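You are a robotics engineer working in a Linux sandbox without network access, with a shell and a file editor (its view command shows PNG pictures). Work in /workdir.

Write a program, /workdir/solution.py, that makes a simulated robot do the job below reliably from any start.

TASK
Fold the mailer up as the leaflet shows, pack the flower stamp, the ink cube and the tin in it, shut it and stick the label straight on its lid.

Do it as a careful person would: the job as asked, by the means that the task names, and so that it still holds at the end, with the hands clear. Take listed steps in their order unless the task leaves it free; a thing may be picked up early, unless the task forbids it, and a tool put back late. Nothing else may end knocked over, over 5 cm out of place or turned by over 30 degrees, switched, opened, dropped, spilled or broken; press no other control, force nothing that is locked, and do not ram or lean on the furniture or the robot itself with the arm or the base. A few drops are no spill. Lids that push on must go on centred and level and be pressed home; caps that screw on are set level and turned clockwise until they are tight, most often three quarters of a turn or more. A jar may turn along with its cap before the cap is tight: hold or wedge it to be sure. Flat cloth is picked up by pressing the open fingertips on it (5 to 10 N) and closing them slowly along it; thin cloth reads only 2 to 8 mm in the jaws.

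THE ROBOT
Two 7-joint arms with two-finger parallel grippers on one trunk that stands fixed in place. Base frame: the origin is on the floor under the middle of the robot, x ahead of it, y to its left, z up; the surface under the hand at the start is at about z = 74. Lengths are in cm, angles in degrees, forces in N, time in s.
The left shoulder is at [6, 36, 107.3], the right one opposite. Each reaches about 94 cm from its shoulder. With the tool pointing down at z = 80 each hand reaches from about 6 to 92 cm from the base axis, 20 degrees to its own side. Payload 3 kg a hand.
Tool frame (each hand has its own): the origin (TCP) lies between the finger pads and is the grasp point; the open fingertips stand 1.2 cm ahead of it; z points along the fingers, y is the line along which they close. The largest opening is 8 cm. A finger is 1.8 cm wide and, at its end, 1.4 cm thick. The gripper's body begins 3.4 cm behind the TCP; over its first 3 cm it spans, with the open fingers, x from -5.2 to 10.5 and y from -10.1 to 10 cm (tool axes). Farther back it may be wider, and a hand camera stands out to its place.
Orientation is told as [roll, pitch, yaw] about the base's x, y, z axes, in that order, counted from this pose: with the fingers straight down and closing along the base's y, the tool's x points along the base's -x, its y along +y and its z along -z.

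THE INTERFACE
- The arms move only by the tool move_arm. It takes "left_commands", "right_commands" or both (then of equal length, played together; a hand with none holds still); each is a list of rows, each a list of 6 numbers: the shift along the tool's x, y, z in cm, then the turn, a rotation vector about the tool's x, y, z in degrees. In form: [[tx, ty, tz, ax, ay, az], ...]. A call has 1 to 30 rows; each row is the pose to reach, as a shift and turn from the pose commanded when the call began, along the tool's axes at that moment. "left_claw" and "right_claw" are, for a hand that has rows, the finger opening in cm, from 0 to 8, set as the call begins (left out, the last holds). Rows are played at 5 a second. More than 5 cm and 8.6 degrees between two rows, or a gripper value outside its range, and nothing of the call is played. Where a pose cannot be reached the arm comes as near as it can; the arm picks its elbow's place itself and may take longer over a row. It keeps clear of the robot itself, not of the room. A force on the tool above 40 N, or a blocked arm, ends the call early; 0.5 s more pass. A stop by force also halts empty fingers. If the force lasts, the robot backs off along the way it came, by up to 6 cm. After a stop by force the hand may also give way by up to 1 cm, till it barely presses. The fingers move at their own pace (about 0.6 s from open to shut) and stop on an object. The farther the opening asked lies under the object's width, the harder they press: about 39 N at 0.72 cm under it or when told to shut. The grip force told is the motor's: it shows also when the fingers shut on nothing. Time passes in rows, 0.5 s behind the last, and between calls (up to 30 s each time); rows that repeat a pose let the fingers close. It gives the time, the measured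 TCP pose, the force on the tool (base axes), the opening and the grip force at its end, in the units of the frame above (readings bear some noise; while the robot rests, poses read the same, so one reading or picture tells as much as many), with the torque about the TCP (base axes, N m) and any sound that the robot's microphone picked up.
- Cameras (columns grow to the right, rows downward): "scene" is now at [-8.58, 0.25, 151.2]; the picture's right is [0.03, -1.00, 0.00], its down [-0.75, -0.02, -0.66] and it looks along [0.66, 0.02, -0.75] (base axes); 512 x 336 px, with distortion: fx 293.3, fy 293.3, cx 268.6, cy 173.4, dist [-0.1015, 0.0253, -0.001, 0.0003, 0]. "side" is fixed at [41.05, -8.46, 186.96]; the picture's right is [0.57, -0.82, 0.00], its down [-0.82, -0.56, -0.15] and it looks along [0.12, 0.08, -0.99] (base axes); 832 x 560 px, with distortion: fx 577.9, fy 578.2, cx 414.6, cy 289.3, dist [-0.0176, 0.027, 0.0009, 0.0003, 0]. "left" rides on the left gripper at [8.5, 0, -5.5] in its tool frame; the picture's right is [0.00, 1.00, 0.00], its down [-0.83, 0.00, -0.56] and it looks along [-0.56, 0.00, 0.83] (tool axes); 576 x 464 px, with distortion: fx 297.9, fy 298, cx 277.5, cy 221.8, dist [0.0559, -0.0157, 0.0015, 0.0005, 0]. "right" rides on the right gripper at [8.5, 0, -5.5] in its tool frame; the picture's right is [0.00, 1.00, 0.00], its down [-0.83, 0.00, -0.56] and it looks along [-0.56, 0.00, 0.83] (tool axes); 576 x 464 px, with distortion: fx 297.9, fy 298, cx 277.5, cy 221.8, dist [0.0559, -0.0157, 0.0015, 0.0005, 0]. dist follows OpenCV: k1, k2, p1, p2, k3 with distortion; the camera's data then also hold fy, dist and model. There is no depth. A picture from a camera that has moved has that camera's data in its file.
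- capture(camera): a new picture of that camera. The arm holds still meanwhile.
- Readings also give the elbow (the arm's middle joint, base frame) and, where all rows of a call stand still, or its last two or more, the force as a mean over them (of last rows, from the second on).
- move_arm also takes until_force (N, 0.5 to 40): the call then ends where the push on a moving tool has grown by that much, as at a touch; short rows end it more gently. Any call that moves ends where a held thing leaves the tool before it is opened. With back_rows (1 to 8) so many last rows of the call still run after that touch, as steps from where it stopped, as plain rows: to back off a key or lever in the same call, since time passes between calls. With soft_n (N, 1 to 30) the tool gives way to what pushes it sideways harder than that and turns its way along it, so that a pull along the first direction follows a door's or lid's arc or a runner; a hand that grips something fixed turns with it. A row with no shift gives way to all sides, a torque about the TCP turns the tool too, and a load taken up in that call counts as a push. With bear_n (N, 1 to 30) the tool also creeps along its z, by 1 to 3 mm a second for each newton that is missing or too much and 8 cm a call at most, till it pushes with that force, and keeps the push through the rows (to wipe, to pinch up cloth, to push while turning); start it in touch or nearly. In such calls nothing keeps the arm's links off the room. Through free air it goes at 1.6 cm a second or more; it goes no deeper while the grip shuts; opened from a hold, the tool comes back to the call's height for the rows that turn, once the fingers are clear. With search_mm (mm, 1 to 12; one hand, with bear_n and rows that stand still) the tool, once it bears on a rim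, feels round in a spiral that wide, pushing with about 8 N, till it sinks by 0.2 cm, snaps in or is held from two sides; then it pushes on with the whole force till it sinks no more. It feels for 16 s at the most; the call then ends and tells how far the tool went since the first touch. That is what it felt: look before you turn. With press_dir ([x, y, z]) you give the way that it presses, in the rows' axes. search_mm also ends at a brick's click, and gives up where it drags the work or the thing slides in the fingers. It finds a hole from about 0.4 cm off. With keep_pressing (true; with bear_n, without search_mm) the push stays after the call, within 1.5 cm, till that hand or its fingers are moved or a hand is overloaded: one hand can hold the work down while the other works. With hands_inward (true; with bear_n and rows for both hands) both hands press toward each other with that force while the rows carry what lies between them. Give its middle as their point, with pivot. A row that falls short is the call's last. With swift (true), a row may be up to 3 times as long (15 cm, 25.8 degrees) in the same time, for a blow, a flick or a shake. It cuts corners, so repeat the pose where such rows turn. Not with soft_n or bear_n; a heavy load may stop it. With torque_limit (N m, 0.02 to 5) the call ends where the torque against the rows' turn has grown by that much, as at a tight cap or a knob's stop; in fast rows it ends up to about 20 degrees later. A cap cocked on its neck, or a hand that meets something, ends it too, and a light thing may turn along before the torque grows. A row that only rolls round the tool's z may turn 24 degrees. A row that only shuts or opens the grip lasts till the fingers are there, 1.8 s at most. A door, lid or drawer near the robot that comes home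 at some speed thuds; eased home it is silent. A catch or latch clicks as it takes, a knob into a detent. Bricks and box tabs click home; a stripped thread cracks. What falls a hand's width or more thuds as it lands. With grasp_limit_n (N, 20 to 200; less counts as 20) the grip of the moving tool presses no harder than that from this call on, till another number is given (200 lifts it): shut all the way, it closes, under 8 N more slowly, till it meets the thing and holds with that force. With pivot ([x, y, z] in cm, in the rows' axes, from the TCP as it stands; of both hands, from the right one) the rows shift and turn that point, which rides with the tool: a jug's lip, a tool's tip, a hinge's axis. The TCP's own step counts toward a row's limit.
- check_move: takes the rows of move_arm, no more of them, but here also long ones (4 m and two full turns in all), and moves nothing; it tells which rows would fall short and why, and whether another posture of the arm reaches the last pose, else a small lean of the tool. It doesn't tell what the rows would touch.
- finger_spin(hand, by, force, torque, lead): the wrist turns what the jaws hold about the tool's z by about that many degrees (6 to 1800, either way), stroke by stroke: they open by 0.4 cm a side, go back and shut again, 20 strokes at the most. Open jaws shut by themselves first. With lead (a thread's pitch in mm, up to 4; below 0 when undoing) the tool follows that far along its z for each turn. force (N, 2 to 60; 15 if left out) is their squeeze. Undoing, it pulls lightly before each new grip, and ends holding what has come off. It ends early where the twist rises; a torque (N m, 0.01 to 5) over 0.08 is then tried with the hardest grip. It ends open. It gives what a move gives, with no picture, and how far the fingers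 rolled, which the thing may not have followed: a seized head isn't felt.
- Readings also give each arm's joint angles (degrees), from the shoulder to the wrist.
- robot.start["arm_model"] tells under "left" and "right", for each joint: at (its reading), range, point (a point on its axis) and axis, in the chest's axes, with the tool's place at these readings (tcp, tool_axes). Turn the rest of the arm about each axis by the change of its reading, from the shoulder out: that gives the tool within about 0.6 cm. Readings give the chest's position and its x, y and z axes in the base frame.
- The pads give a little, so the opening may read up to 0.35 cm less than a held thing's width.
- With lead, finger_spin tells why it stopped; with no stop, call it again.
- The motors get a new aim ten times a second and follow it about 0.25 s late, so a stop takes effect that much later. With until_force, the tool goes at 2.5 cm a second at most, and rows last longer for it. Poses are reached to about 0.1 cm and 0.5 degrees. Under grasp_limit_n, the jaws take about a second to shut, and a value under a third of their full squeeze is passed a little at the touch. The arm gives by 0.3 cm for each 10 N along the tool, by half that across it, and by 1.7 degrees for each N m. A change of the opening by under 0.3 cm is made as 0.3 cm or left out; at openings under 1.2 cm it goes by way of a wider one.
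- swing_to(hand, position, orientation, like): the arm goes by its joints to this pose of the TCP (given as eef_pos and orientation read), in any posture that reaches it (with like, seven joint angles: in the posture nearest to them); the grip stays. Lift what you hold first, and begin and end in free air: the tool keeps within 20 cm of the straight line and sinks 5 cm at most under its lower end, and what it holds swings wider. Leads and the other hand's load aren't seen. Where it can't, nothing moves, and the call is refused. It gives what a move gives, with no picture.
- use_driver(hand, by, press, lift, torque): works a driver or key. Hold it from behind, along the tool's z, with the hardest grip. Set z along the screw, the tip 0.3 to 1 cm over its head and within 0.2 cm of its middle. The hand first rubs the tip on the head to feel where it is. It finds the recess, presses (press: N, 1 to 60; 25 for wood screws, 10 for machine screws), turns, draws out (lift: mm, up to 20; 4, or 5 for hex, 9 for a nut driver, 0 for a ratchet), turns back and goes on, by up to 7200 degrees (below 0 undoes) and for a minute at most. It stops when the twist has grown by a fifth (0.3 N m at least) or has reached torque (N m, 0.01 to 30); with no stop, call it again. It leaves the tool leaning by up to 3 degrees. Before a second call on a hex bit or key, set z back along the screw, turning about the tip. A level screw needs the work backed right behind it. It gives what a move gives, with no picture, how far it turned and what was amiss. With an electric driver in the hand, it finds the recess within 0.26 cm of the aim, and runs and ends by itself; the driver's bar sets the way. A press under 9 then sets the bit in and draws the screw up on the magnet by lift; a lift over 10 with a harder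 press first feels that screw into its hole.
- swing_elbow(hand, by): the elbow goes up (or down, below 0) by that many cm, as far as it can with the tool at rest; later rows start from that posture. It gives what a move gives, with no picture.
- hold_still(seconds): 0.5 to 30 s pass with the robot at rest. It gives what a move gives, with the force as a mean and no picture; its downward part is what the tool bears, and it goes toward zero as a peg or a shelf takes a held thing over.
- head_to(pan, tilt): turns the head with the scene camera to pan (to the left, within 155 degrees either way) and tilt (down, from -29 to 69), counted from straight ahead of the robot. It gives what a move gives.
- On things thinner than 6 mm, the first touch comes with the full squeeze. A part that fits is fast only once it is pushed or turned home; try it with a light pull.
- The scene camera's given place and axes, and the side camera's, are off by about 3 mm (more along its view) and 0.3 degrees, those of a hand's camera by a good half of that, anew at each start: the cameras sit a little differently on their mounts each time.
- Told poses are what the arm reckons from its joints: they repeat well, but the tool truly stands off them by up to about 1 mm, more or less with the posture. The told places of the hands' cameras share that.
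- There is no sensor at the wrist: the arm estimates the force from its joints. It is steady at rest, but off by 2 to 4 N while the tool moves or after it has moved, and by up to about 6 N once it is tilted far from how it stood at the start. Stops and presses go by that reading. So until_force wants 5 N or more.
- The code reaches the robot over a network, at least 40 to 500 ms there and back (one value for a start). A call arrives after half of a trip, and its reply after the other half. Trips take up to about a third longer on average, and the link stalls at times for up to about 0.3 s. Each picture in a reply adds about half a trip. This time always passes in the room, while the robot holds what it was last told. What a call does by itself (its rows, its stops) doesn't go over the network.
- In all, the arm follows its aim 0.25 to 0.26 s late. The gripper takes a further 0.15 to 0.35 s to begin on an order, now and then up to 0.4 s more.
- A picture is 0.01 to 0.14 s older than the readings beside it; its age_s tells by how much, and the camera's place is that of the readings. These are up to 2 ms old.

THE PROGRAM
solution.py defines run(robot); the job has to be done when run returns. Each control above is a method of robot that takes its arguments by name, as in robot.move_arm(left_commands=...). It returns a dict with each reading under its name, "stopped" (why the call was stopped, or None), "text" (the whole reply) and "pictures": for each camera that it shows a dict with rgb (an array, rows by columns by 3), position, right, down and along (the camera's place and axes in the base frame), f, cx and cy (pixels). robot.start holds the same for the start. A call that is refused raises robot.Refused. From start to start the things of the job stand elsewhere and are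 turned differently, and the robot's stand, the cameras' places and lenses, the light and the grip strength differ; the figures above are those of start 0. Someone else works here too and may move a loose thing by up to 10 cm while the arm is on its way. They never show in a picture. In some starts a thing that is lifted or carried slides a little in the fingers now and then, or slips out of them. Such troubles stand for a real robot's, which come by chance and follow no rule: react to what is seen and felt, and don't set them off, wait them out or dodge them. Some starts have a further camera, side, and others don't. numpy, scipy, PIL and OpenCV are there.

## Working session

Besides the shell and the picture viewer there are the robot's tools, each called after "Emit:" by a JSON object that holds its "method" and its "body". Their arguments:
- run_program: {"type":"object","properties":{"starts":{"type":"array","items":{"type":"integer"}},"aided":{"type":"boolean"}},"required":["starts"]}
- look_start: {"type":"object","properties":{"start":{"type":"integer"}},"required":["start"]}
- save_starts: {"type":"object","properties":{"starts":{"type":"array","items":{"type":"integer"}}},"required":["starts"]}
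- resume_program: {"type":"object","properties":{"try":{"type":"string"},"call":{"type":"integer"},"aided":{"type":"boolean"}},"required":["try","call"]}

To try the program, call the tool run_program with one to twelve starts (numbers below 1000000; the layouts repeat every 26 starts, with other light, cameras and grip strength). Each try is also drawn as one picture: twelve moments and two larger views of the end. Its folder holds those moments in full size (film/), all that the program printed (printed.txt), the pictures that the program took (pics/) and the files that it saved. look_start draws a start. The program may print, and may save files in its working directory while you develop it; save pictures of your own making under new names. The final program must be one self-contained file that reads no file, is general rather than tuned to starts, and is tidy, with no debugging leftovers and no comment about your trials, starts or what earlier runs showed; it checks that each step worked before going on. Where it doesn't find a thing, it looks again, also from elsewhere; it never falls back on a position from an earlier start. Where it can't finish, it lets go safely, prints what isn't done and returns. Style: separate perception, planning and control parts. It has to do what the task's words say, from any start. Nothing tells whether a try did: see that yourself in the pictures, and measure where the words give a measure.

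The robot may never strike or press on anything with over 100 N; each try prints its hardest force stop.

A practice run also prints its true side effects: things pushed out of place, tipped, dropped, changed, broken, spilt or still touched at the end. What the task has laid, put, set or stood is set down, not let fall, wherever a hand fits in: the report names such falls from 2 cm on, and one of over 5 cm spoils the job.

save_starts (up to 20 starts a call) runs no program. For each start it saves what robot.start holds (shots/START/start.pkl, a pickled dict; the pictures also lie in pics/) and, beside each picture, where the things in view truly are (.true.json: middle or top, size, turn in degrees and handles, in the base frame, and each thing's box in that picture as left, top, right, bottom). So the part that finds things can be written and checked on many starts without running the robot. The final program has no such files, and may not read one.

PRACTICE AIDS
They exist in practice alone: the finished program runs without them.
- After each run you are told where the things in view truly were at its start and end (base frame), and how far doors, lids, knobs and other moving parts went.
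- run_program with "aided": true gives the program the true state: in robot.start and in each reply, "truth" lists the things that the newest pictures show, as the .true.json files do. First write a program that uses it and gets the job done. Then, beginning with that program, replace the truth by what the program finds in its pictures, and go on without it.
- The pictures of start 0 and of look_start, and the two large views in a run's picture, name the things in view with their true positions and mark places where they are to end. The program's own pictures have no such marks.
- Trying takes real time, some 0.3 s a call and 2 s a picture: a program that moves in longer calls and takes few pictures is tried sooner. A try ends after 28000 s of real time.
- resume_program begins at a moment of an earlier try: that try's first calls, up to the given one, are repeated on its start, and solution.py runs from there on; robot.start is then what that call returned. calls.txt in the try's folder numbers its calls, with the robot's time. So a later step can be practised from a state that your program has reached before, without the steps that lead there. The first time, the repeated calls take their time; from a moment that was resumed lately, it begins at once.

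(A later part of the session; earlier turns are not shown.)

Emit:
{"method": "run_program", "body": {"starts": [25,0,1,7,22,14,6,18], "aided": true}}

```text
start 25: the program ran to its end; ended at 226 s after 87 calls; force stops 1, the hardest at 40 N; side effects: kit box right inner is still touched; picture: runs/052_start25/film.png
truly, at the start (base frame, cm): mailer middle [50.1, -3.6, 74.1], turned -84.0 degrees; flower stamp middle [59.6, 36.7, 75.8], turned -58.0 degrees; mailer inside top [50.5, -3.5, 74.2], turned -84.0 degrees; ink cube middle [52.3, 32.8, 75.8], turned -68.0 degrees; tin middle [44.9, 29.0, 75.7], turned -62.0 degrees; label middle [55.3, -38.5, 81.5], turned -76.0 degrees; mailer right back ear middle [60.1, -13.5, 74.1], turned to 0.0 degrees (shut 90.0, open 0.0); mailer right lid wing middle [69.0, -11.6, 74.1], turned to 0.0 degrees (shut 90.0, open 0.0); label feeder middle [59.5, -37.5, 77.7], turned -76.0 degrees; mailer right inner wall middle [52.1, -21.8, 74.1], turned to 0.0 degrees (shut 90.0, open 0.0); mailer right wall top middle [51.8, -18.5, 74.1], turned to 0.0 degrees (shut 90.0, open 0.0); mailer right outer wall middle [51.4, -15.2, 74.1], turned to -0.0 degrees (shut 90.0, open 0.0); mailer back wall middle [59.0, -2.6, 74.1], turned to -0.0 degrees (shut 90.0, open 0.0); mailer lid middle [67.8, -1.6, 74.1], turned to -0.0 degrees (shut 90.0, open 0.0); project board middle [52.3, 32.8, 74.4], turned -62.0 degrees; mailer left inner wall middle [48.1, 14.6, 74.1], turned to 0.0 degrees (shut 90.0, open 0.0)
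truly, at the end (base frame, cm): mailer middle [48.0, -3.9, 74.1], turned -89.0 degrees; flower stamp middle [59.6, 36.7, 75.8], turned -58.0 degrees; mailer inside top [48.4, -3.9, 74.2], turned -89.0 degrees; tin middle [44.9, 29.0, 75.7], turned -62.0 degrees; label middle [55.3, -38.5, 81.5], turned -76.0 degrees; mailer right inner wall middle [48.4, -22.2, 74.1], turned to 0.6 degrees (shut 90.0, open 0.0); mailer right wall top middle [48.3, -18.9, 74.1], turned to -0.6 degrees (shut 90.0, open 0.0); mailer right outer wall middle [48.3, -15.6, 74.1], turned to -0.0 degrees (shut 90.0, open 0.0); mailer left inner wall middle [47.5, 14.4, 74.1], turned to 0.4 degrees (shut 90.0, open 0.0); mailer right front ear middle [42.1, -15.0, 77.0], turned to -0.8 degrees (shut 90.0, open 0.0); mailer left wall top middle [47.6, 11.1, 74.1], turned to -0.3 degrees (shut 90.0, open 0.0); mailer right back ear middle [54.4, -14.7, 77.0], turned to -0.9 degrees (shut 90.0, open 0.0); mailer left outer wall middle [47.7, 7.8, 74.1], turned to 0.2 degrees (shut 90.0, open 0.0); project board middle [52.3, 32.8, 74.4], turned -62.0 degrees; mailer right lid wing middle [55.2, -13.8, 86.1], turned to 0.1 degrees (shut 90.0, open 0.0); mailer left front ear middle [44.3, 4.4, 77.2], turned to 89.5 degrees (shut 90.0, open 0.0)
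truly, parts that move: mailer right back ear turns from 90 (shut) to 0 (open) degrees: 0 at the start, -12 to 0.1 on the way, -0.9 at the end; mailer right lid wing turns from 90 (shut) to 0 (open) degrees: 0 at the start, 0 to 0.1 on the way, 0.1 at the end; mailer right inner wall turns from 90 (shut) to 0 (open) degrees: 0 at the start, 0 to 1 on the way, 0.6 at the end; mailer right wall top turns from 90 (shut) to 0 (open) degrees: 0 at the start, -0.9 to 0 on the way, -0.6 at the end; mailer right outer wall turns from 90 (shut) to 0 (open) degrees: -0 at the start, -0 to 0.4 on the way, -0 at the end; mailer back wall turns from 90 (shut) to 0 (open) degrees: -0 at the start, -0 to 146.4 on the way, 71.5 at the end; mailer lid turns from 90 (shut) to 0 (open) degrees: -0 at the start, -0.6 to 5.6 on the way, 1.4 at the end; mailer left inner wall turns from 90 (shut) to 0 (open) degrees: 0 at the start, 0 to 0.8 on the way, 0.4 at the end

start 0: the program ran to its end; ended at 411 s after 149 calls; force stops 1, the hardest at 40 N; side effects: none; picture: runs/052_start0/film.png
truly, at the start (base frame, cm): mailer middle [57.5, -1.6, 74.1], turned -125.0 degrees; flower stamp middle [47.2, 45.4, 75.8], turned 29.0 degrees; mailer inside top [57.8, -1.8, 74.2], turned -125.0 degrees; ink cube middle [50.6, 37.9, 75.8], turned 19.0 degrees; tin middle [54.1, 30.3, 75.7], turned 25.0 degrees; label middle [63.3, -33.8, 81.5], turned -69.0 degrees; mailer right outer wall middle [50.8, -11.2, 74.1], turned to -0.0 degrees (shut 90.0, open 0.0); mailer right back ear middle [58.5, -15.6, 74.1], turned to 0.0 degrees (shut 90.0, open 0.0); mailer right wall top middle [48.9, -13.9, 74.1], turned to 0.0 degrees (shut 90.0, open 0.0); mailer right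 inner wall middle [47.1, -16.6, 74.1], turned to 0.0 degrees (shut 90.0, open 0.0); mailer back wall middle [64.9, -6.7, 74.1], turned to -0.0 degrees (shut 90.0, open 0.0); mailer right front ear middle [44.0, -5.6, 74.1], turned to -0.0 degrees (shut 90.0, open 0.0); mailer right lid wing middle [66.5, -20.1, 74.1], turned to 0.0 degrees (shut 90.0, open 0.0); project board middle [50.6, 37.9, 74.4], turned 25.0 degrees; mailer front wall middle [50.2, 3.5, 74.1], turned to 0.0 degrees (shut 90.0, open 0.0); mailer lid middle [72.1, -11.7, 74.1], turned to 0.0 degrees (shut 90.0, open 0.0)
truly, at the end (base frame, cm): mailer middle [46.0, 5.0, 74.1], turned -90.0 degrees; flower stamp middle [47.2, 45.4, 75.8], turned 29.0 degrees; mailer inside top [46.4, 5.0, 74.2], turned -90.0 degrees; ink cube middle [50.6, 37.9, 75.8], turned 19.0 degrees; tin middle [54.1, 30.3, 75.7], turned 25.0 degrees; label middle [63.3, -33.8, 81.5], turned -69.0 degrees; mailer left wall top middle [46.0, 13.4, 80.3], turned to 95.1 degrees (shut 90.0, open 0.0); mailer left front ear middle [42.7, 13.4, 77.1], turned to 89.5 degrees (shut 90.0, open 0.0); mailer right inner wall middle [45.9, -13.3, 74.1], turned to 0.5 degrees (shut 90.0, open 0.0); mailer left inner wall middle [46.0, 13.1, 77.2], turned to 84.2 degrees (shut 90.0, open 0.0); mailer left outer wall middle [46.0, 13.6, 77.2], turned to 89.6 degrees (shut 90.0, open 0.0); mailer left back ear middle [49.4, 13.3, 77.2], turned to 89.5 degrees (shut 90.0, open 0.0); mailer right wall top middle [46.0, -10.0, 74.1], turned to -0.3 degrees (shut 90.0, open 0.0); mailer front wall middle [40.1, 5.0, 77.2], turned to 88.4 degrees (shut 90.0, open 0.0); mailer left lid wing middle [52.5, 15.1, 86.2], turned to 1.2 degrees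 (shut 90.0, open 0.0); mailer right outer wall middle [46.0, -6.7, 74.1], turned to 0.0 degrees (shut 90.0, open 0.0)
truly, parts that move: mailer right outer wall turns from 90 (shut) to 0 (open) degrees: -0 at the start, -3.8 to 0.6 on the way, 0 at the end; mailer right back ear turns from 90 (shut) to 0 (open) degrees: 0 at the start, -10.9 to 158.1 on the way, 92.4 at the end; mailer right wall top turns from 90 (shut) to 0 (open) degrees: 0 at the start, -0.9 to 1.1 on the way, -0.3 at the end; mailer right inner wall turns from 90 (shut) to 0 (open) degrees: 0 at the start, 0 to 1.7 on the way, 0.5 at the end; mailer back wall turns from 90 (shut) to 0 (open) degrees: -0 at the start, -0 to 145.8 on the way, 87.2 at the end; mailer right front ear turns from 90 (shut) to 0 (open) degrees: -0 at the start, -10.5 to 158.9 on the way, 93.7 at the end; mailer right lid wing turns from 90 (shut) to 0 (open) degrees: 0 at the start, -1.1 to 0.2 on the way, -1.1 at the end; mailer front wall turns from 90 (shut) to 0 (open) degrees: 0 at the start, 0 to 146 on the way, 88.4 at the end

start 1: the program ran to its end; ended at 40 s after 18 calls; force stops 1, the hardest at 40 N; side effects: kit box is still touched; kit box front is still touched; picture: runs/052_start1/film.png
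truly, at the start (base frame, cm): mailer middle [60.8, -3.3, 74.1], turned -19.0 degrees; flower stamp middle [55.2, 48.7, 75.8], turned 38.0 degrees; mailer inside top [60.9, -2.9, 74.2], turned -19.0 degrees; ink cube middle [59.9, 41.8, 75.8], turned 28.0 degrees; tin middle [64.6, 35.0, 75.7], turned 34.0 degrees; label middle [59.7, -28.0, 81.5], turned -90.0 degrees; label feeder middle [64.0, -28.0, 77.7], turned -90.0 degrees; mailer front wall middle [57.9, -11.7, 74.1], turned to 0.0 degrees (shut 90.0, open 0.0); mailer right front ear middle [68.3, -15.1, 74.1], turned to -0.0 degrees (shut 90.0, open 0.0); project board middle [59.9, 41.8, 74.4], turned 34.0 degrees; mailer left lid wing middle [57.0, 16.9, 74.1], turned to 0.0 degrees (shut 90.0, open 0.0); mailer left front ear middle [47.6, -8.1, 74.1], turned to -0.0 degrees (shut 90.0, open 0.0); mailer right outer wall middle [71.9, -7.0, 74.1], turned to -0.0 degrees (shut 90.0, open 0.0); mailer right wall top middle [75.0, -8.1, 74.1], turned to 0.0 degrees (shut 90.0, open 0.0); mailer left outer wall middle [49.7, 0.5, 74.1], turned to -0.0 degrees (shut 90.0, open 0.0); mailer right inner wall middle [78.1, -9.1, 74.1], turned to 0.0 degrees (shut 90.0, open 0.0)
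truly, at the end (base frame, cm): mailer middle [61.5, -2.1, 74.1], turned -16.0 degrees; flower stamp middle [55.2, 48.7, 75.8], turned 38.0 degrees; mailer inside top [61.6, -1.7, 74.2], turned -16.0 degrees; ink cube middle [59.9, 41.8, 75.8], turned 28.0 degrees; tin middle [64.6, 35.0, 75.7], turned 34.0 degrees; label middle [59.7, -28.0, 81.5], turned -90.0 degrees; mailer front wall middle [59.5, -8.9, 76.9], turned to 66.8 degrees (shut 90.0, open 0.0); mailer left outer wall middle [50.3, 1.2, 74.1], turned to 0.0 degrees (shut 90.0, open 0.0); mailer back wall middle [64.0, 6.5, 74.1], turned to 0.0 degrees (shut 90.0, open 0.0); mailer left front ear middle [49.0, -5.7, 76.8], turned to 0.0 degrees (shut 90.0, open 0.0); mailer left back ear middle [53.5, 9.4, 74.1], turned to 0.1 degrees (shut 90.0, open 0.0); mailer left wall top middle [47.1, 2.1, 74.1], turned to -0.0 degrees (shut 90.0, open 0.0); mailer left inner wall middle [43.9, 3.1, 74.1], turned to -0.0 degrees (shut 90.0, open 0.0); mailer right front ear middle [70.0, -11.9, 76.8], turned to -0.0 degrees (shut 90.0, open 0.0); mailer lid middle [66.5, 15.0, 74.1], turned to -0.0 degrees (shut 90.0, open 0.0); mailer right outer wall middle [72.7, -5.4, 74.1], turned to 0.1 degrees (shut 90.0, open 0.0)
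truly, parts that move: mailer front wall turns from 90 (shut) to 0 (open) degrees: 0 at the start, 0 to 104 on the way, 66.8 at the end; mailer right front ear turns from 90 (shut) to 0 (open) degrees: -0 at the start, -0 to -0 on the way, -0 at the end; mailer left lid wing turns from 90 (shut) to 0 (open) degrees: 0 at the start, 0 to 0 on the way, 0 at the end; mailer left front ear turns from 90 (shut) to 0 (open) degrees: -0 at the start, -0 to -0 on the way, 0 at the end; mailer right outer wall turns from 90 (shut) to 0 (open) degrees: -0 at the start, -0 to 0.1 on the way, 0.1 at the end; mailer right wall top turns from 90 (shut) to 0 (open) degrees: 0 at the start, 0 to 0 on the way, 0 at the end; mailer left outer wall turns from 90 (shut) to 0 (open) degrees: -0 at the start, -0 to 0.1 on the way, 0 at the end; mailer right inner wall turns from 90 (shut) to 0 (open) degrees: 0 at the start, 0 to 0 on the way, 0 at the end

start 7: the program ran to its end; ended at 51 s after 23 calls; force stops 0; side effects: none; picture: runs/052_start7/film.png
truly, at the start (base frame, cm): mailer middle [40.9, 0.2, 74.1], turned -105.0 degrees; flower stamp middle [42.4, 42.5, 75.8], turned 46.0 degrees; mailer inside top [41.3, 0.1, 74.2], turned -105.0 degrees; ink cube middle [48.0, 36.3, 75.8], turned 36.0 degrees; tin middle [53.5, 30.1, 75.7], turned 42.0 degrees; label middle [47.6, -30.3, 81.5], turned -107.0 degrees; mailer back wall middle [49.6, -2.1, 74.1], turned to -0.0 degrees (shut 90.0, open 0.0); project board middle [48.0, 36.3, 74.4], turned 42.0 degrees; mailer right back ear middle [46.6, -12.7, 74.1], turned to 0.0 degrees (shut 90.0, open 0.0); mailer lid middle [58.1, -4.5, 74.1], turned to 0.0 degrees (shut 90.0, open 0.0); mailer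 right lid wing middle [55.6, -14.2, 74.1], turned to 0.0 degrees (shut 90.0, open 0.0); mailer right outer wall middle [37.9, -11.1, 74.1], turned to -0.0 degrees (shut 90.0, open 0.0); mailer left back ear middle [52.3, 8.5, 74.1], turned to 0.0 degrees (shut 90.0, open 0.0); mailer right wall top middle [37.0, -14.3, 74.1], turned to 0.0 degrees (shut 90.0, open 0.0); mailer left lid wing middle [60.9, 5.2, 74.1], turned to 0.0 degrees (shut 90.0, open 0.0); mailer left outer wall middle [44.0, 11.5, 74.1], turned to -0.0 degrees (shut 90.0, open 0.0)
truly, at the end (base frame, cm): mailer middle [41.0, 0.2, 74.1], turned -106.0 degrees; flower stamp middle [42.4, 42.5, 75.8], turned 46.0 degrees; mailer inside top [41.4, 0.1, 74.2], turned -106.0 degrees; ink cube middle [48.0, 36.3, 75.8], turned 36.0 degrees; tin middle [53.5, 30.1, 75.7], turned 42.0 degrees; label middle [47.6, -30.3, 81.5], turned -107.0 degrees; mailer right front ear middle [29.6, -8.0, 74.3], turned to 0.0 degrees (shut 90.0, open 0.0); project board middle [48.0, 36.3, 74.4], turned 42.0 degrees; mailer right inner wall middle [36.1, -17.5, 74.1], turned to -0.0 degrees (shut 90.0, open 0.0); mailer right wall top middle [37.0, -14.3, 74.1], turned to -0.0 degrees (shut 90.0, open 0.0); mailer left inner wall middle [46.0, 17.8, 74.1], turned to 0.0 degrees (shut 90.0, open 0.0); mailer right outer wall middle [37.9, -11.1, 74.1], turned to 0.0 degrees (shut 90.0, open 0.0); mailer left wall top middle [45.1, 14.6, 74.1], turned to -0.0 degrees (shut 90.0, open 0.0); mailer left outer wall middle [44.2, 11.4, 74.1], turned to 0.0 degrees (shut 90.0, open 0.0); mailer front wall middle [32.4, 2.6, 74.3], turned to 3.4 degrees (shut 90.0, open 0.0); mailer left front ear middle [35.5, 13.1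, 74.3], turned to 0.0 degrees (shut 90.0, open 0.0)
truly, parts that move: mailer back wall turns from 90 (shut) to 0 (open) degrees: -0 at the start, -0 to -0 on the way, 0 at the end; mailer right back ear turns from 90 (shut) to 0 (open) degrees: 0 at the start, 0 to 0 on the way, 0 at the end; mailer lid turns from 90 (shut) to 0 (open) degrees: 0 at the start, 0 to 0 on the way, -0 at the end; mailer right lid wing turns from 90 (shut) to 0 (open) degrees: 0 at the start, 0 to 0 on the way, 0 at the end; mailer right outer wall turns from 90 (shut) to 0 (open) degrees: -0 at the start, -0 to -0 on the way, 0 at the end; mailer left back ear turns from 90 (shut) to 0 (open) degrees: 0 at the start, 0 to 0 on the way, 0 at the end; mailer right wall top turns from 90 (shut) to 0 (open) degrees: 0 at the start, 0 to 0 on the way, -0 at the end; mailer left lid wing turns from 90 (shut) to 0 (open) degrees: 0 at the start, 0 to 0 on the way, 0 at the end

start 22: the program ran to its end; ended at 226 s after 86 calls; force stops 1, the hardest at 40 N; side effects: kit board was pushed out of place; kit box right inner is still touched; kit box left inner is still touched; picture: runs/052_start22/film.png
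truly, at the start (base frame, cm): mailer middle [56.2, -0.7, 74.1], turned -118.0 degrees; flower stamp middle [47.9, 22.8, 75.9], turned 90.0 degrees; mailer inside top [56.6, -0.9, 74.2], turned -118.0 degrees; ink cube middle [56.2, 22.2, 75.9], turned 80.0 degrees; tin middle [64.5, 21.6, 76.0], turned 86.0 degrees; label middle [72.1, -39.9, 81.5], turned -57.0 degrees; project board middle [56.2, 22.2, 74.6], turned 86.0 degrees; mailer left inner wall middle [64.8, 15.5, 74.1], turned to 0.0 degrees (shut 90.0, open 0.0); mailer left front ear middle [53.6, 13.1, 74.1], turned to -0.0 degrees (shut 90.0, open 0.0); mailer left wall top middle [63.3, 12.6, 74.1], turned to 0.0 degrees (shut 90.0, open 0.0); mailer right back ear middle [58.9, -14.5, 74.1], turned to -0.0 degrees (shut 90.0, open 0.0); mailer left outer wall middle [61.7, 9.7, 74.1], turned to -0.1 degrees (shut 90.0, open 0.0); mailer right inner wall middle [47.7, -16.9, 74.1], turned to 0.0 degrees (shut 90.0, open 0.0); mailer right lid wing middle [67.4, -18.0, 74.1], turned to -0.0 degrees (shut 90.0, open 0.0); mailer right wall top middle [49.2, -14.0, 74.1], turned to 0.0 degrees (shut 90.0, open 0.0); mailer right outer wall middle [50.8, -11.0, 74.1], turned to -0.0 degrees (shut 90.0, open 0.0)
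truly, at the end (base frame, cm): mailer middle [51.4, -10.6, 74.1], turned -92.0 degrees; flower stamp middle [43.3, 24.5, 75.8], turned 68.0 degrees; mailer inside top [51.8, -10.6, 74.2], turned -92.0 degrees; ink cube middle [55.0, 24.9, 74.9], turned 62.0 degrees; tin middle [63.1, 21.8, 74.8], turned 38.0 degrees; label middle [72.1, -39.9, 81.5], turned -57.0 degrees; mailer right inner wall middle [50.8, -28.9, 74.1], turned to 0.1 degrees (shut 90.0, open 0.0); mailer right wall top middle [50.9, -25.6, 74.1], turned to -0.1 degrees (shut 90.0, open 0.0); mailer left inner wall middle [51.9, 7.7, 74.8], turned to 1.7 degrees (shut 90.0, open 0.0); mailer right outer wall middle [51.0, -22.3, 74.1], turned to -0.0 degrees (shut 90.0, open 0.0); mailer left wall top middle [51.8, 4.5, 74.4], turned to 1.9 degrees (shut 90.0, open 0.0); project board middle [50.0, 19.8, 74.4], turned 61.0 degrees; mailer right front ear middle [44.9, -21.3, 77.0], turned to -0.9 degrees (shut 90.0, open 0.0); mailer right back ear middle [57.4, -21.7, 77.0], turned to -0.9 degrees (shut 90.0, open 0.0); mailer left outer wall middle [51.7, 1.1, 74.2], turned to 2.6 degrees (shut 90.0, open 0.0); mailer left front ear middle [48.1, -2.1, 77.2], turned to 88.8 degrees (shut 90.0, open 0.0)
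truly, parts that move: mailer left inner wall turns from 90 (shut) to 0 (open) degrees: 0 at the start, -1.6 to 7.7 on the way, 1.7 at the end; mailer left front ear turns from 90 (shut) to 0 (open) degrees: -0 at the start, -9.2 to 151.5 on the way, 88.8 at the end; mailer left wall top turns from 90 (shut) to 0 (open) degrees: 0 at the start, -2.3 to 4 on the way, 1.9 at the end; mailer right back ear turns from 90 (shut) to 0 (open) degrees: -0 at the start, -8.9 to 0.4 on the way, -0.9 at the end; mailer left outer wall turns from 90 (shut) to 0 (open) degrees: -0.1 at the start, -4.8 to 2.9 on the way, 2.6 at the end; mailer right inner wall turns from 90 (shut) to 0 (open) degrees: 0 at the start, 0 to 0.9 on the way, 0.1 at the end; mailer right lid wing turns from 90 (shut) to 0 (open) degrees: -0 at the start, -0 to 0.4 on the way, 0.3 at the end; mailer right wall top turns from 90 (shut) to 0 (open) degrees: 0 at the start, -0.8 to 0 on the way, -0.1 at the end

start 14: the program ran to its end; ended at 26 s after 14 calls; force stops 1, the hardest at 40 N; side effects: kit box is still touched; picture: runs/052_start14/film.png
truly, at the start (base frame, cm): mailer middle [44.8, -5.2, 74.1], turned -59.0 degrees; flower stamp middle [39.2, 26.6, 75.8], turned 114.0 degrees; mailer inside top [45.1, -5.0, 74.2], turned -59.0 degrees; ink cube middle [47.0, 29.4, 75.8], turned 104.0 degrees; tin middle [54.8, 32.3, 75.7], turned 110.0 degrees; label middle [51.3, -36.6, 81.5], turned -110.0 degrees; project board middle [47.0, 29.4, 74.4], turned 110.0 degrees; mailer right wall top middle [52.5, -18.1, 74.1], turned to 0.0 degrees (shut 90.0, open 0.0); mailer right inner wall middle [54.2, -20.9, 74.1], turned to 0.0 degrees (shut 90.0, open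 0.0); mailer right outer wall middle [50.8, -15.3, 74.1], turned to -0.0 degrees (shut 90.0, open 0.0); mailer right back ear middle [58.0, -10.1, 74.1], turned to 0.0 degrees (shut 90.0, open 0.0); mailer right front ear middle [42.9, -19.1, 74.1], turned to -0.0 degrees (shut 90.0, open 0.0); label feeder middle [55.4, -38.1, 77.7], turned -110.0 degrees; mailer left lid wing middle [54.9, 12.7, 74.1], turned to 0.0 degrees (shut 90.0, open 0.0); mailer back wall middle [52.5, -0.6, 74.1], turned to -0.0 degrees (shut 90.0, open 0.0); mailer right lid wing middle [65.4, -4.6, 74.1], turned to 0.0 degrees (shut 90.0, open 0.0)
truly, at the end (base frame, cm): mailer middle [44.8, -5.2, 74.1], turned -59.0 degrees; flower stamp middle [39.2, 26.6, 75.8], turned 114.0 degrees; mailer inside top [45.2, -5.0, 74.2], turned -59.0 degrees; ink cube middle [47.0, 29.4, 75.8], turned 104.0 degrees; tin middle [54.8, 32.3, 75.7], turned 110.0 degrees; label middle [51.3, -36.6, 81.5], turned -110.0 degrees; mailer back wall middle [52.5, -0.5, 74.1], turned to 0.0 degrees (shut 90.0, open 0.0); mailer front wall middle [37.2, -9.8, 74.1], turned to 0.2 degrees (shut 90.0, open 0.0); mailer right front ear middle [43.0, -19.1, 74.1], turned to 0.0 degrees (shut 90.0, open 0.0); mailer right outer wall middle [50.9, -15.2, 74.1], turned to 0.0 degrees (shut 90.0, open 0.0); mailer right back ear middle [58.0, -9.9, 74.1], turned to 0.0 degrees (shut 90.0, open 0.0); mailer left outer wall middle [38.7, 4.8, 74.1], turned to 0.0 degrees (shut 90.0, open 0.0); mailer left back ear middle [46.6, 8.7, 74.1], turned to 0.0 degrees (shut 90.0, open 0.0); mailer right wall top middle [52.7, -18.0, 74.1], turned to -0.0 degrees (shut 90.0, open 0.0); mailer lid middle [60.0, 4.1, 74.1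], turned to -0.0 degrees (shut 90.0, open 0.0); mailer left wall top middle [37.0, 7.6, 74.1], turned to -0.0 degrees (shut 90.0, open 0.0)
truly, parts that move: mailer right wall top turns from 90 (shut) to 0 (open) degrees: 0 at the start, 0 to 0 on the way, -0 at the end; mailer right inner wall turns from 90 (shut) to 0 (open) degrees: 0 at the start, 0 to 0 on the way, 0 at the end; mailer right outer wall turns from 90 (shut) to 0 (open) degrees: -0 at the start, -0 to -0 on the way, 0 at the end; mailer right back ear turns from 90 (shut) to 0 (open) degrees: 0 at the start, 0 to 0 on the way, 0 at the end; mailer right front ear turns from 90 (shut) to 0 (open) degrees: -0 at the start, -0 to -0 on the way, 0 at the end; mailer left lid wing turns from 90 (shut) to 0 (open) degrees: 0 at the start, 0 to 0 on the way, 0 at the end; mailer back wall turns from 90 (shut) to 0 (open) degrees: -0 at the start, -0 to -0 on the way, 0 at the end; mailer right lid wing turns from 90 (shut) to 0 (open) degrees: 0 at the start, 0 to 0 on the way, 0 at the end

start 6: the program ran to its end; ended at 48 s after 31 calls; force stops 1, the hardest at 40 N; side effects: kit label is still touched; picture: runs/052_start6/film.png
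truly, at the start (base frame, cm): mailer middle [49.6, 0.3, 74.1], turned -91.0 degrees; flower stamp middle [62.3, 33.1, 75.8], turned -138.0 degrees; mailer inside top [50.0, 0.3, 74.2], turned -91.0 degrees; ink cube middle [57.2, 39.7, 75.8], turned -148.0 degrees; tin middle [52.1, 46.2, 75.7], turned -142.0 degrees; label middle [63.3, -27.2, 81.5], turned -63.0 degrees; mailer front wall middle [40.7, 0.5, 74.1], turned to 0.0 degrees (shut 90.0, open 0.0); mailer right front ear middle [40.7, -10.5, 74.1], turned to -0.0 degrees (shut 90.0, open 0.0); mailer right outer wall middle [49.4, -11.4, 74.1], turned to -0.0 degrees (shut 90.0, open 0.0); mailer right wall top middle [49.4, -14.7, 74.1], turned to 0.0 degrees (shut 90.0, open 0.0); project board middle [57.2, 39.7, 74.4], turned -142.0 degrees; mailer right inner wall middle [49.3, -18.0, 74.1], turned to 0.0 degrees (shut 90.0, open 0.0); mailer left front ear middle [41.0, 11.4, 74.1], turned to -0.0 degrees (shut 90.0, open 0.0); mailer right back ear middle [58.2, -10.7, 74.1], turned to 0.0 degrees (shut 90.0, open 0.0); mailer back wall middle [58.6, 0.2, 74.1], turned to -0.0 degrees (shut 90.0, open 0.0); mailer left outer wall middle [49.8, 12.0, 74.1], turned to -0.0 degrees (shut 90.0, open 0.0)
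truly, at the end (base frame, cm): mailer middle [48.7, 0.2, 74.2], turned -92.0 degrees; flower stamp middle [62.3, 33.1, 75.8], turned -138.0 degrees; mailer inside top [49.1, 0.2, 74.3], turned -92.0 degrees; ink cube middle [57.2, 39.7, 75.8], turned -148.0 degrees; tin middle [52.1, 46.2, 75.7], turned -142.0 degrees; label middle [49.4, -1.7, 75.5], turned -92.0 degrees; mailer front wall middle [39.8, 0.5, 74.2], turned to 0.3 degrees (shut 90.0, open 0.0); mailer left back ear middle [57.8, 10.9, 74.1], turned to 0.3 degrees (shut 90.0, open 0.0); mailer left outer wall middle [49.1, 11.9, 74.1], turned to 0.4 degrees (shut 90.0, open 0.0); mailer right outer wall middle [48.3, -11.5, 74.2], turned to 0.1 degrees (shut 90.0, open 0.0); mailer back wall middle [57.7, -0.1, 74.2], turned to 0.0 degrees (shut 90.0, open 0.0); mailer left wall top middle [49.2, 15.2, 74.1], turned to 0.0 degrees (shut 90.0, open 0.0); mailer right front ear middle [39.6, -10.4, 74.3], turned to 0.2 degrees (shut 90.0, open 0.0); mailer right wall top middle [48.2, -14.8, 74.3], turned to -0.0 degrees (shut 90.0, open 0.0); mailer left inner wall middle [49.3, 18.5, 74.1], turned to 0.0 degrees (shut 90.0, open 0.0); mailer right back ear middle [57.2, -11.0, 74.2], turned to 0.1 degrees (shut 90.0, open 0.0)
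truly, parts that move: mailer front wall turns from 90 (shut) to 0 (open) degrees: 0 at the start, 0 to 0.3 on the way, 0.3 at the end; mailer right front ear turns from 90 (shut) to 0 (open) degrees: -0 at the start, -0 to 0.2 on the way, 0.2 at the end; mailer right outer wall turns from 90 (shut) to 0 (open) degrees: -0 at the start, -0 to 0.1 on the way, 0.1 at the end; mailer right wall top turns from 90 (shut) to 0 (open) degrees: 0 at the start, 0 to 0 on the way, -0 at the end; mailer right inner wall turns from 90 (shut) to 0 (open) degrees: 0 at the start, 0 to 0 on the way, -0 at the end; mailer left front ear turns from 90 (shut) to 0 (open) degrees: -0 at the start, -0 to 0.1 on the way, 0.1 at the end; mailer right back ear turns from 90 (shut) to 0 (open) degrees: 0 at the start, 0 to 0.1 on the way, 0.1 at the end; mailer back wall turns from 90 (shut) to 0 (open) degrees: -0 at the start, -0 to -0 on the way, 0 at the end

start 18: the program ran to its end; ended at 55 s after 32 calls; force stops 1, the hardest at 40 N; side effects: kit label is still touched; picture: runs/052_start18/film.png
truly, at the start (base frame, cm): mailer middle [47.8, 5.1, 74.1], turned -96.0 degrees; flower stamp middle [50.2, 29.5, 76.0], turned 127.0 degrees; mailer inside top [48.2, 5.1, 74.2], turned -96.0 degrees; ink cube middle [57.2, 34.0, 75.9], turned 117.0 degrees; tin middle [64.2, 38.5, 75.8], turned 123.0 degrees; label middle [59.1, -28.0, 81.5], turned -71.0 degrees; mailer right lid wing middle [64.6, -6.7, 74.1], turned to -0.0 degrees (shut 90.0, open 0.0); label feeder middle [63.2, -26.6, 77.7], turned -71.0 degrees; mailer right back ear middle [55.4, -6.7, 74.1], turned to -0.0 degrees (shut 90.0, open 0.0); mailer lid middle [65.5, 3.3, 74.1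], turned to -0.0 degrees (shut 90.0, open 0.0); mailer tuck flap middle [73.9, 2.4, 74.1], turned to 0.0 degrees (shut 90.0, open 0.0); mailer back wall middle [56.7, 4.2, 74.1], turned to 0.0 degrees (shut 90.0, open 0.0); mailer right wall top middle [46.2, -9.8, 74.1], turned to 0.0 degrees (shut 90.0, open 0.0); mailer right outer wall middle [46.6, -6.5, 74.1], turned to -0.0 degrees (shut 90.0, open 0.0); mailer right inner wall middle [45.9, -13.1, 74.1], turned to 0.0 degrees (shut 90.0, open 0.0); project board middle [57.2, 34.0, 74.6], turned 123.0 degrees
truly, at the end (base frame, cm): mailer middle [47.2, 5.2, 74.1], turned -97.0 degrees; flower stamp middle [50.0, 29.6, 76.0], turned 126.0 degrees; mailer inside top [47.6, 5.2, 74.2], turned -97.0 degrees; ink cube middle [57.0, 34.0, 75.9], turned 116.0 degrees; tin middle [64.0, 38.5, 75.8], turned 122.0 degrees; label middle [47.6, 3.2, 75.5], turned -96.0 degrees; mailer front wall middle [38.3, 6.2, 74.1], turned to 0.1 degrees (shut 90.0, open 0.0); mailer right back ear middle [54.7, -6.7, 74.1], turned to 0.1 degrees (shut 90.0, open 0.0); mailer right outer wall middle [45.8, -6.4, 74.1], turned to 0.1 degrees (shut 90.0, open 0.0); mailer right wall top middle [45.5, -9.7, 74.1], turned to -0.0 degrees (shut 90.0, open 0.0); mailer right front ear middle [37.2, -4.7, 74.1], turned to 0.1 degrees (shut 90.0, open 0.0); mailer right inner wall middle [45.1, -13.0, 74.1], turned to -0.0 degrees (shut 90.0, open 0.0); mailer back wall middle [56.1, 4.2, 74.1], turned to -0.0 degrees (shut 90.0, open 0.0); mailer left outer wall middle [48.5, 16.8, 74.1], turned to 0.1 degrees (shut 90.0, open 0.0); mailer left front ear middle [39.7, 17.1, 74.1], turned to 0.1 degrees (shut 90.0, open 0.0); mailer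 right lid wing middle [63.8, -6.9, 74.1], turned to 0.0 degrees (shut 90.0, open 0.0)
truly, parts that move: mailer right lid wing turns from 90 (shut) to 0 (open) degrees: -0 at the start, -0 to -0 on the way, 0 at the end; mailer right back ear turns from 90 (shut) to 0 (open) degrees: -0 at the start, -0 to 0.1 on the way, 0.1 at the end; mailer lid turns from 90 (shut) to 0 (open) degrees: -0 at the start, -0 to -0 on the way, -0 at the end; mailer tuck flap turns from 90 (shut) to 0 (open) degrees: 0 at the start, 0 to 0 on the way, 0 at the end; mailer back wall turns from 90 (shut) to 0 (open) degrees: 0 at the start, 0 to 0 on the way, -0 at the end; mailer right wall top turns from 90 (shut) to 0 (open) degrees: 0 at the start, 0 to 0 on the way, -0 at the end; mailer right outer wall turns from 90 (shut) to 0 (open) degrees: -0 at the start, -0 to 0.1 on the way, 0.1 at the end; mailer right inner wall turns from 90 (shut) to 0 (open) degrees: 0 at the start, 0 to 0 on the way, -0 at the end
```

```bash
cd /workdir; cat > T <<'E'
#!/bin/bash
# T run start lines [from pattern]
f=/workdir/runs/$(printf %03d $1)_start$2/log.txt
echo "--- $1/$2"; if [ -n "$4" ]; then sed -n "/$4/,\$p" $f | head -$3; else tail -$3 $f; fi | sed -E "s/ q=.*//; s/  +/ /g; s/'(line|e) [0-9]+, in /'/g; s/\[ /[/g" | cut -c1-${W:-260}
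E
chmod +x T; ./T 52 1 14; ./T 52 14 6; ./T 52 7 12; ./T 52 25 12; grep -h "look" runs/052_start{0,25,22}/log.txt | sed 's/  */ /g'
```

```text
--- 52/1
== survey call 0
 look 3 err [-0.18 -0.05] 0.3 
correction [0.48 -0.04 -0.47] [-0.44 -0.03 -0.02]
== lift_front call 6
7 to front: (60.8,-3.3,0.1 -19 0) 
27 edge beyond -0.01 floor 0.04: (60.9,-3.3,0.1 -19 0) | r p=[-2.99 -12.88 1.27] F=[-0.8 -1.1 -0.1] w=0.0 H=26
31 36: (61.0,-3.2,0.1 -19 0) F=33 | r p=[-2.9 -11.78 4.67] F=[0.7 -5.9 1.8] w=0.0 H=27
33 72: (61.0,-3.2,0.1 -19 0) F=69 | r p=[-2.85 -8.97 6.83] F=[-1.1 -4.7 8.5] w=0.0 H=27
39 front over: (61.0,-3.2,0.1 -19 0) F=104 | r p=[-2.77 -5.44 6.9 ] F=[-5.7 5.9 31.1] w=0.0 H=25
 >> 40.0 ['stopped in row 2 (right hand): the force on the tool passed its limit at 40 N (the readings are from after the stop); the commanded pose is now the measured one']
['run', '<module>', 'lift_front', 'go', 'go', 'move', '_play', " raise Trouble('a move was cut short')", '<run_path>.Trouble: a move was cut short'] [[18.0, 42.3, 13.8, 110.7, 48.7, 26.1, -125.4], [-3.5, 30.4, 30.2, 129.8, 22.9, 12.9, -72.0]]
== end call 18
--- 52/14
== lift_front call 6
6 to front: f~0 b~0 (44.8,-5.2,0.1 -59 0) 
24 edge beyond -0.16 floor 0.05: (44.8,-5.2,0.1 -59 0) | r p=[5.02 -13.03 1.27] F=[-0.4 -1. 0.9] w=0.0 H=26
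 >> 25.7 ['stopped in row 4 (right hand): the force on the tool passed its limit at 40 N (the readings are from after the stop); the commanded pose is now the measured one']
['run', '<module>', 'lift_front', 'lift_edge', 'go', 'go', 'move', '_play', " raise Trouble('a move was cut short')", '<run_path>.Trouble: a move was cut short'] [[27.4, 39.3, 11.2, 114.2, 44.6, 36.9, -150.9], [27.1, 20.1, 1.6, 158.5, -19.1, 1.5, 16.3]]
== end call 14
--- 52/7
6 to front: f~0 b~0 (40.9,0.2,0.1 -105 0) 
25 edge beyond -0.31 floor 0.01: (40.9,0.2,0.1 -105 0) | l p=[-4.98 -13.18 1.22] F=[0.2 -0.9 -1.4] w=0.0 H=28
28 36: (41.0,0.2,0.1 -106 0) F=3 | l p=[-5.03 -11.8 4.58] F=[0.4 -2.1 -0.3] w=0.0 H=27
31 72: (41.0,0.2,0.1 -106 0) F=3 | l p=[-5.27 -9.01 6.53] F=[0.3 -1.7 0.3] w=0.0 H=28
36 front over: (41.0,0.2,0.1 -106 0) F=3 | l p=[-5.36 -5.99 5.44] F=[1.2 -2.4 0.8] w=0.0 H=26
44 front up: f~4 b~0 (41.0,0.2,0.1 -106 0) 
 look 5 err [0.02 0.1 ] 0.2 F=3/3
== place_blank call 21
44 to pinch: f~4 b~0 (41.0,0.2,0.1 -106 0) 
 >> 50.9 ['right hand out of reach, approached as far as the arm can: row 7 (row 7: joint 2, 4 at its end (1 is at the shoulder); short by 4.2 cm and 1.0 degrees)']
['run', '<module>', 'place_blank', 'take_front', 'go', 'go', 'move', '_play', " raise Trouble('a move was cut short')", '<run_path>.Trouble: a move was cut short'] [[-96.5, 38.3, 105.2, 145.9, -45.8, 55.9, 27.4], [-12.3, -98.8, 71.9, 173.8, 77.2, 99.9, -80.0]]
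== end call 23
--- 52/25
184 at front ear: b~71 (47.7,-3.0,0.1 -88 0) F=85 Lbe=88 | l p=[-10.05 -6.52 4.23] F=[0.1 -0.8 0.9] w=6.03 H=27
187 60 front ear: b~73 (47.8,-3.0,0.1 -88 0) F=88 Lfe=58 Lbe=88 | l p=[-7.8 -2.15 4.36] F=[-2.3 -1.9 0.5] w=6.03 H=27
196 deep front ear: (47.8,-3.0,0.1 -88 0) F=76 B=72 Lfe=153 Lbe=88 | l p=[-2. -2.83 4.55] F=[0.6 0.7 1.2] w=6.03 H=26
199 front ear back: b~73 (47.8,-3.0,0.1 -88 0) F=76 Lfe=90 Lbe=88 | l p=[-7.38 -1.93 4.26] F=[-0.3 0.4 0.2] w=6.03 H=26
200 ears done: b~73 (47.8,-3.0,0.1 -88 0) F=76 Lfe=90 Lbe=88
208 back righted: f~76 b~85 (47.8,-3.0,0.1 -88 0) Lbe=88 | l p=[-17.51 4.28 14.54] F=[1.4 -1.4 0.1] w=8.0 H=25
215 front righted: b~85 (47.8,-3.0,0.1 -88 0) F=86 Lfe=90 Lbe=88 | l p=[-4.06 -8.36 11.34] F=[0.4 -0.2 -0.6] w=6.0 H=28
 look 8 err [-0.37 0.2 ] 0.2 F=85/86 B=84/72 lid=4/1 Lfe=90/90 Lbe=90/88
225 edge beyond 0.48 floor 0.07: f~83 b~85 (47.8,-3.0,0.1 -88 0) Lfe=90 | l p=[-22.27 -1.01 1.3 ] F=[-1.2 0. -0.2] w=0.0 H=28
 >> 226.4 ['stopped in row 4 (left hand): the force on the tool passed its limit at 40 N (the readings are from after the stop); the commanded pose is now the measured one']
['run', '<module>', 'left_half', 'side', 'lift_flap', 'lift_edge', 'go', 'go', 'move', '_play', " raise Trouble('a move was cut short')", '<run_path>.Trouble: a move was cut short'] [[15.7, 24.5, 4.1, 146.6, -11.2, 8.9, 33.0], [-15.2, 28.8, 27.5, 146.6, -8.6, 
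== end call 87
 look 3 err [0.07 0.14] 0.5 
 look 5 err [0.07 0.19] 0.0 F=56/104
 look 6 err [0.15 0.17] 0.6 F=39/42 B=47/52 lid=4/-0
 look 7 err [0.16 0.15] -0.2 F=85/86 B=83/84 lid=3/0
 look 8 err [0.01 0.15] 0.9 F=85/86 B=85/72 lid=2/1 Lfe=90/90 Lbe=90/90
 look 9 err [0.1 0.23] 0.3 F=85/87 B=87/87 lid=3/1
 look 10 err [0.06 0.14] -0.0 F=85/87 B=88/87 lid=2/1
 look 11 err [0.2 0.14] -0.4 F=85/88 B=87/87 lid=0/-4 Rfe=90/94 Rbe=90/92
 look 3 err [-0.13 0.13] 0.4 
 look 5 err [-0.13 0.18] 0.1 F=53/104
 look 6 err [-0.12 0.24] -0.3 F=36/41 B=50/51 lid=9/-0
 look 7 err [-0.13 0.18] 0.0 F=85/85 B=83/84 lid=3/1
 look 8 err [-0.37 0.2 ] 0.2 F=85/86 B=84/72 lid=4/1 Lfe=90/90 Lbe=90/88
 look 3 err [-0.03 0.11] 0.3 
 look 5 err [0.01 0.1 ] 0.2 F=55/107
 look 6 err [-0. 0.32] 0.2 F=37/42 B=46/50 lid=8/-0
 look 7 err [0.1 0.26] -0.2 F=85/85 B=79/82 lid=4/1
 look 8 err [-0.29 0.19] -0.0 F=85/86 B=79/69 lid=5/1 Lfe=90/89 Lbe=90/89
```

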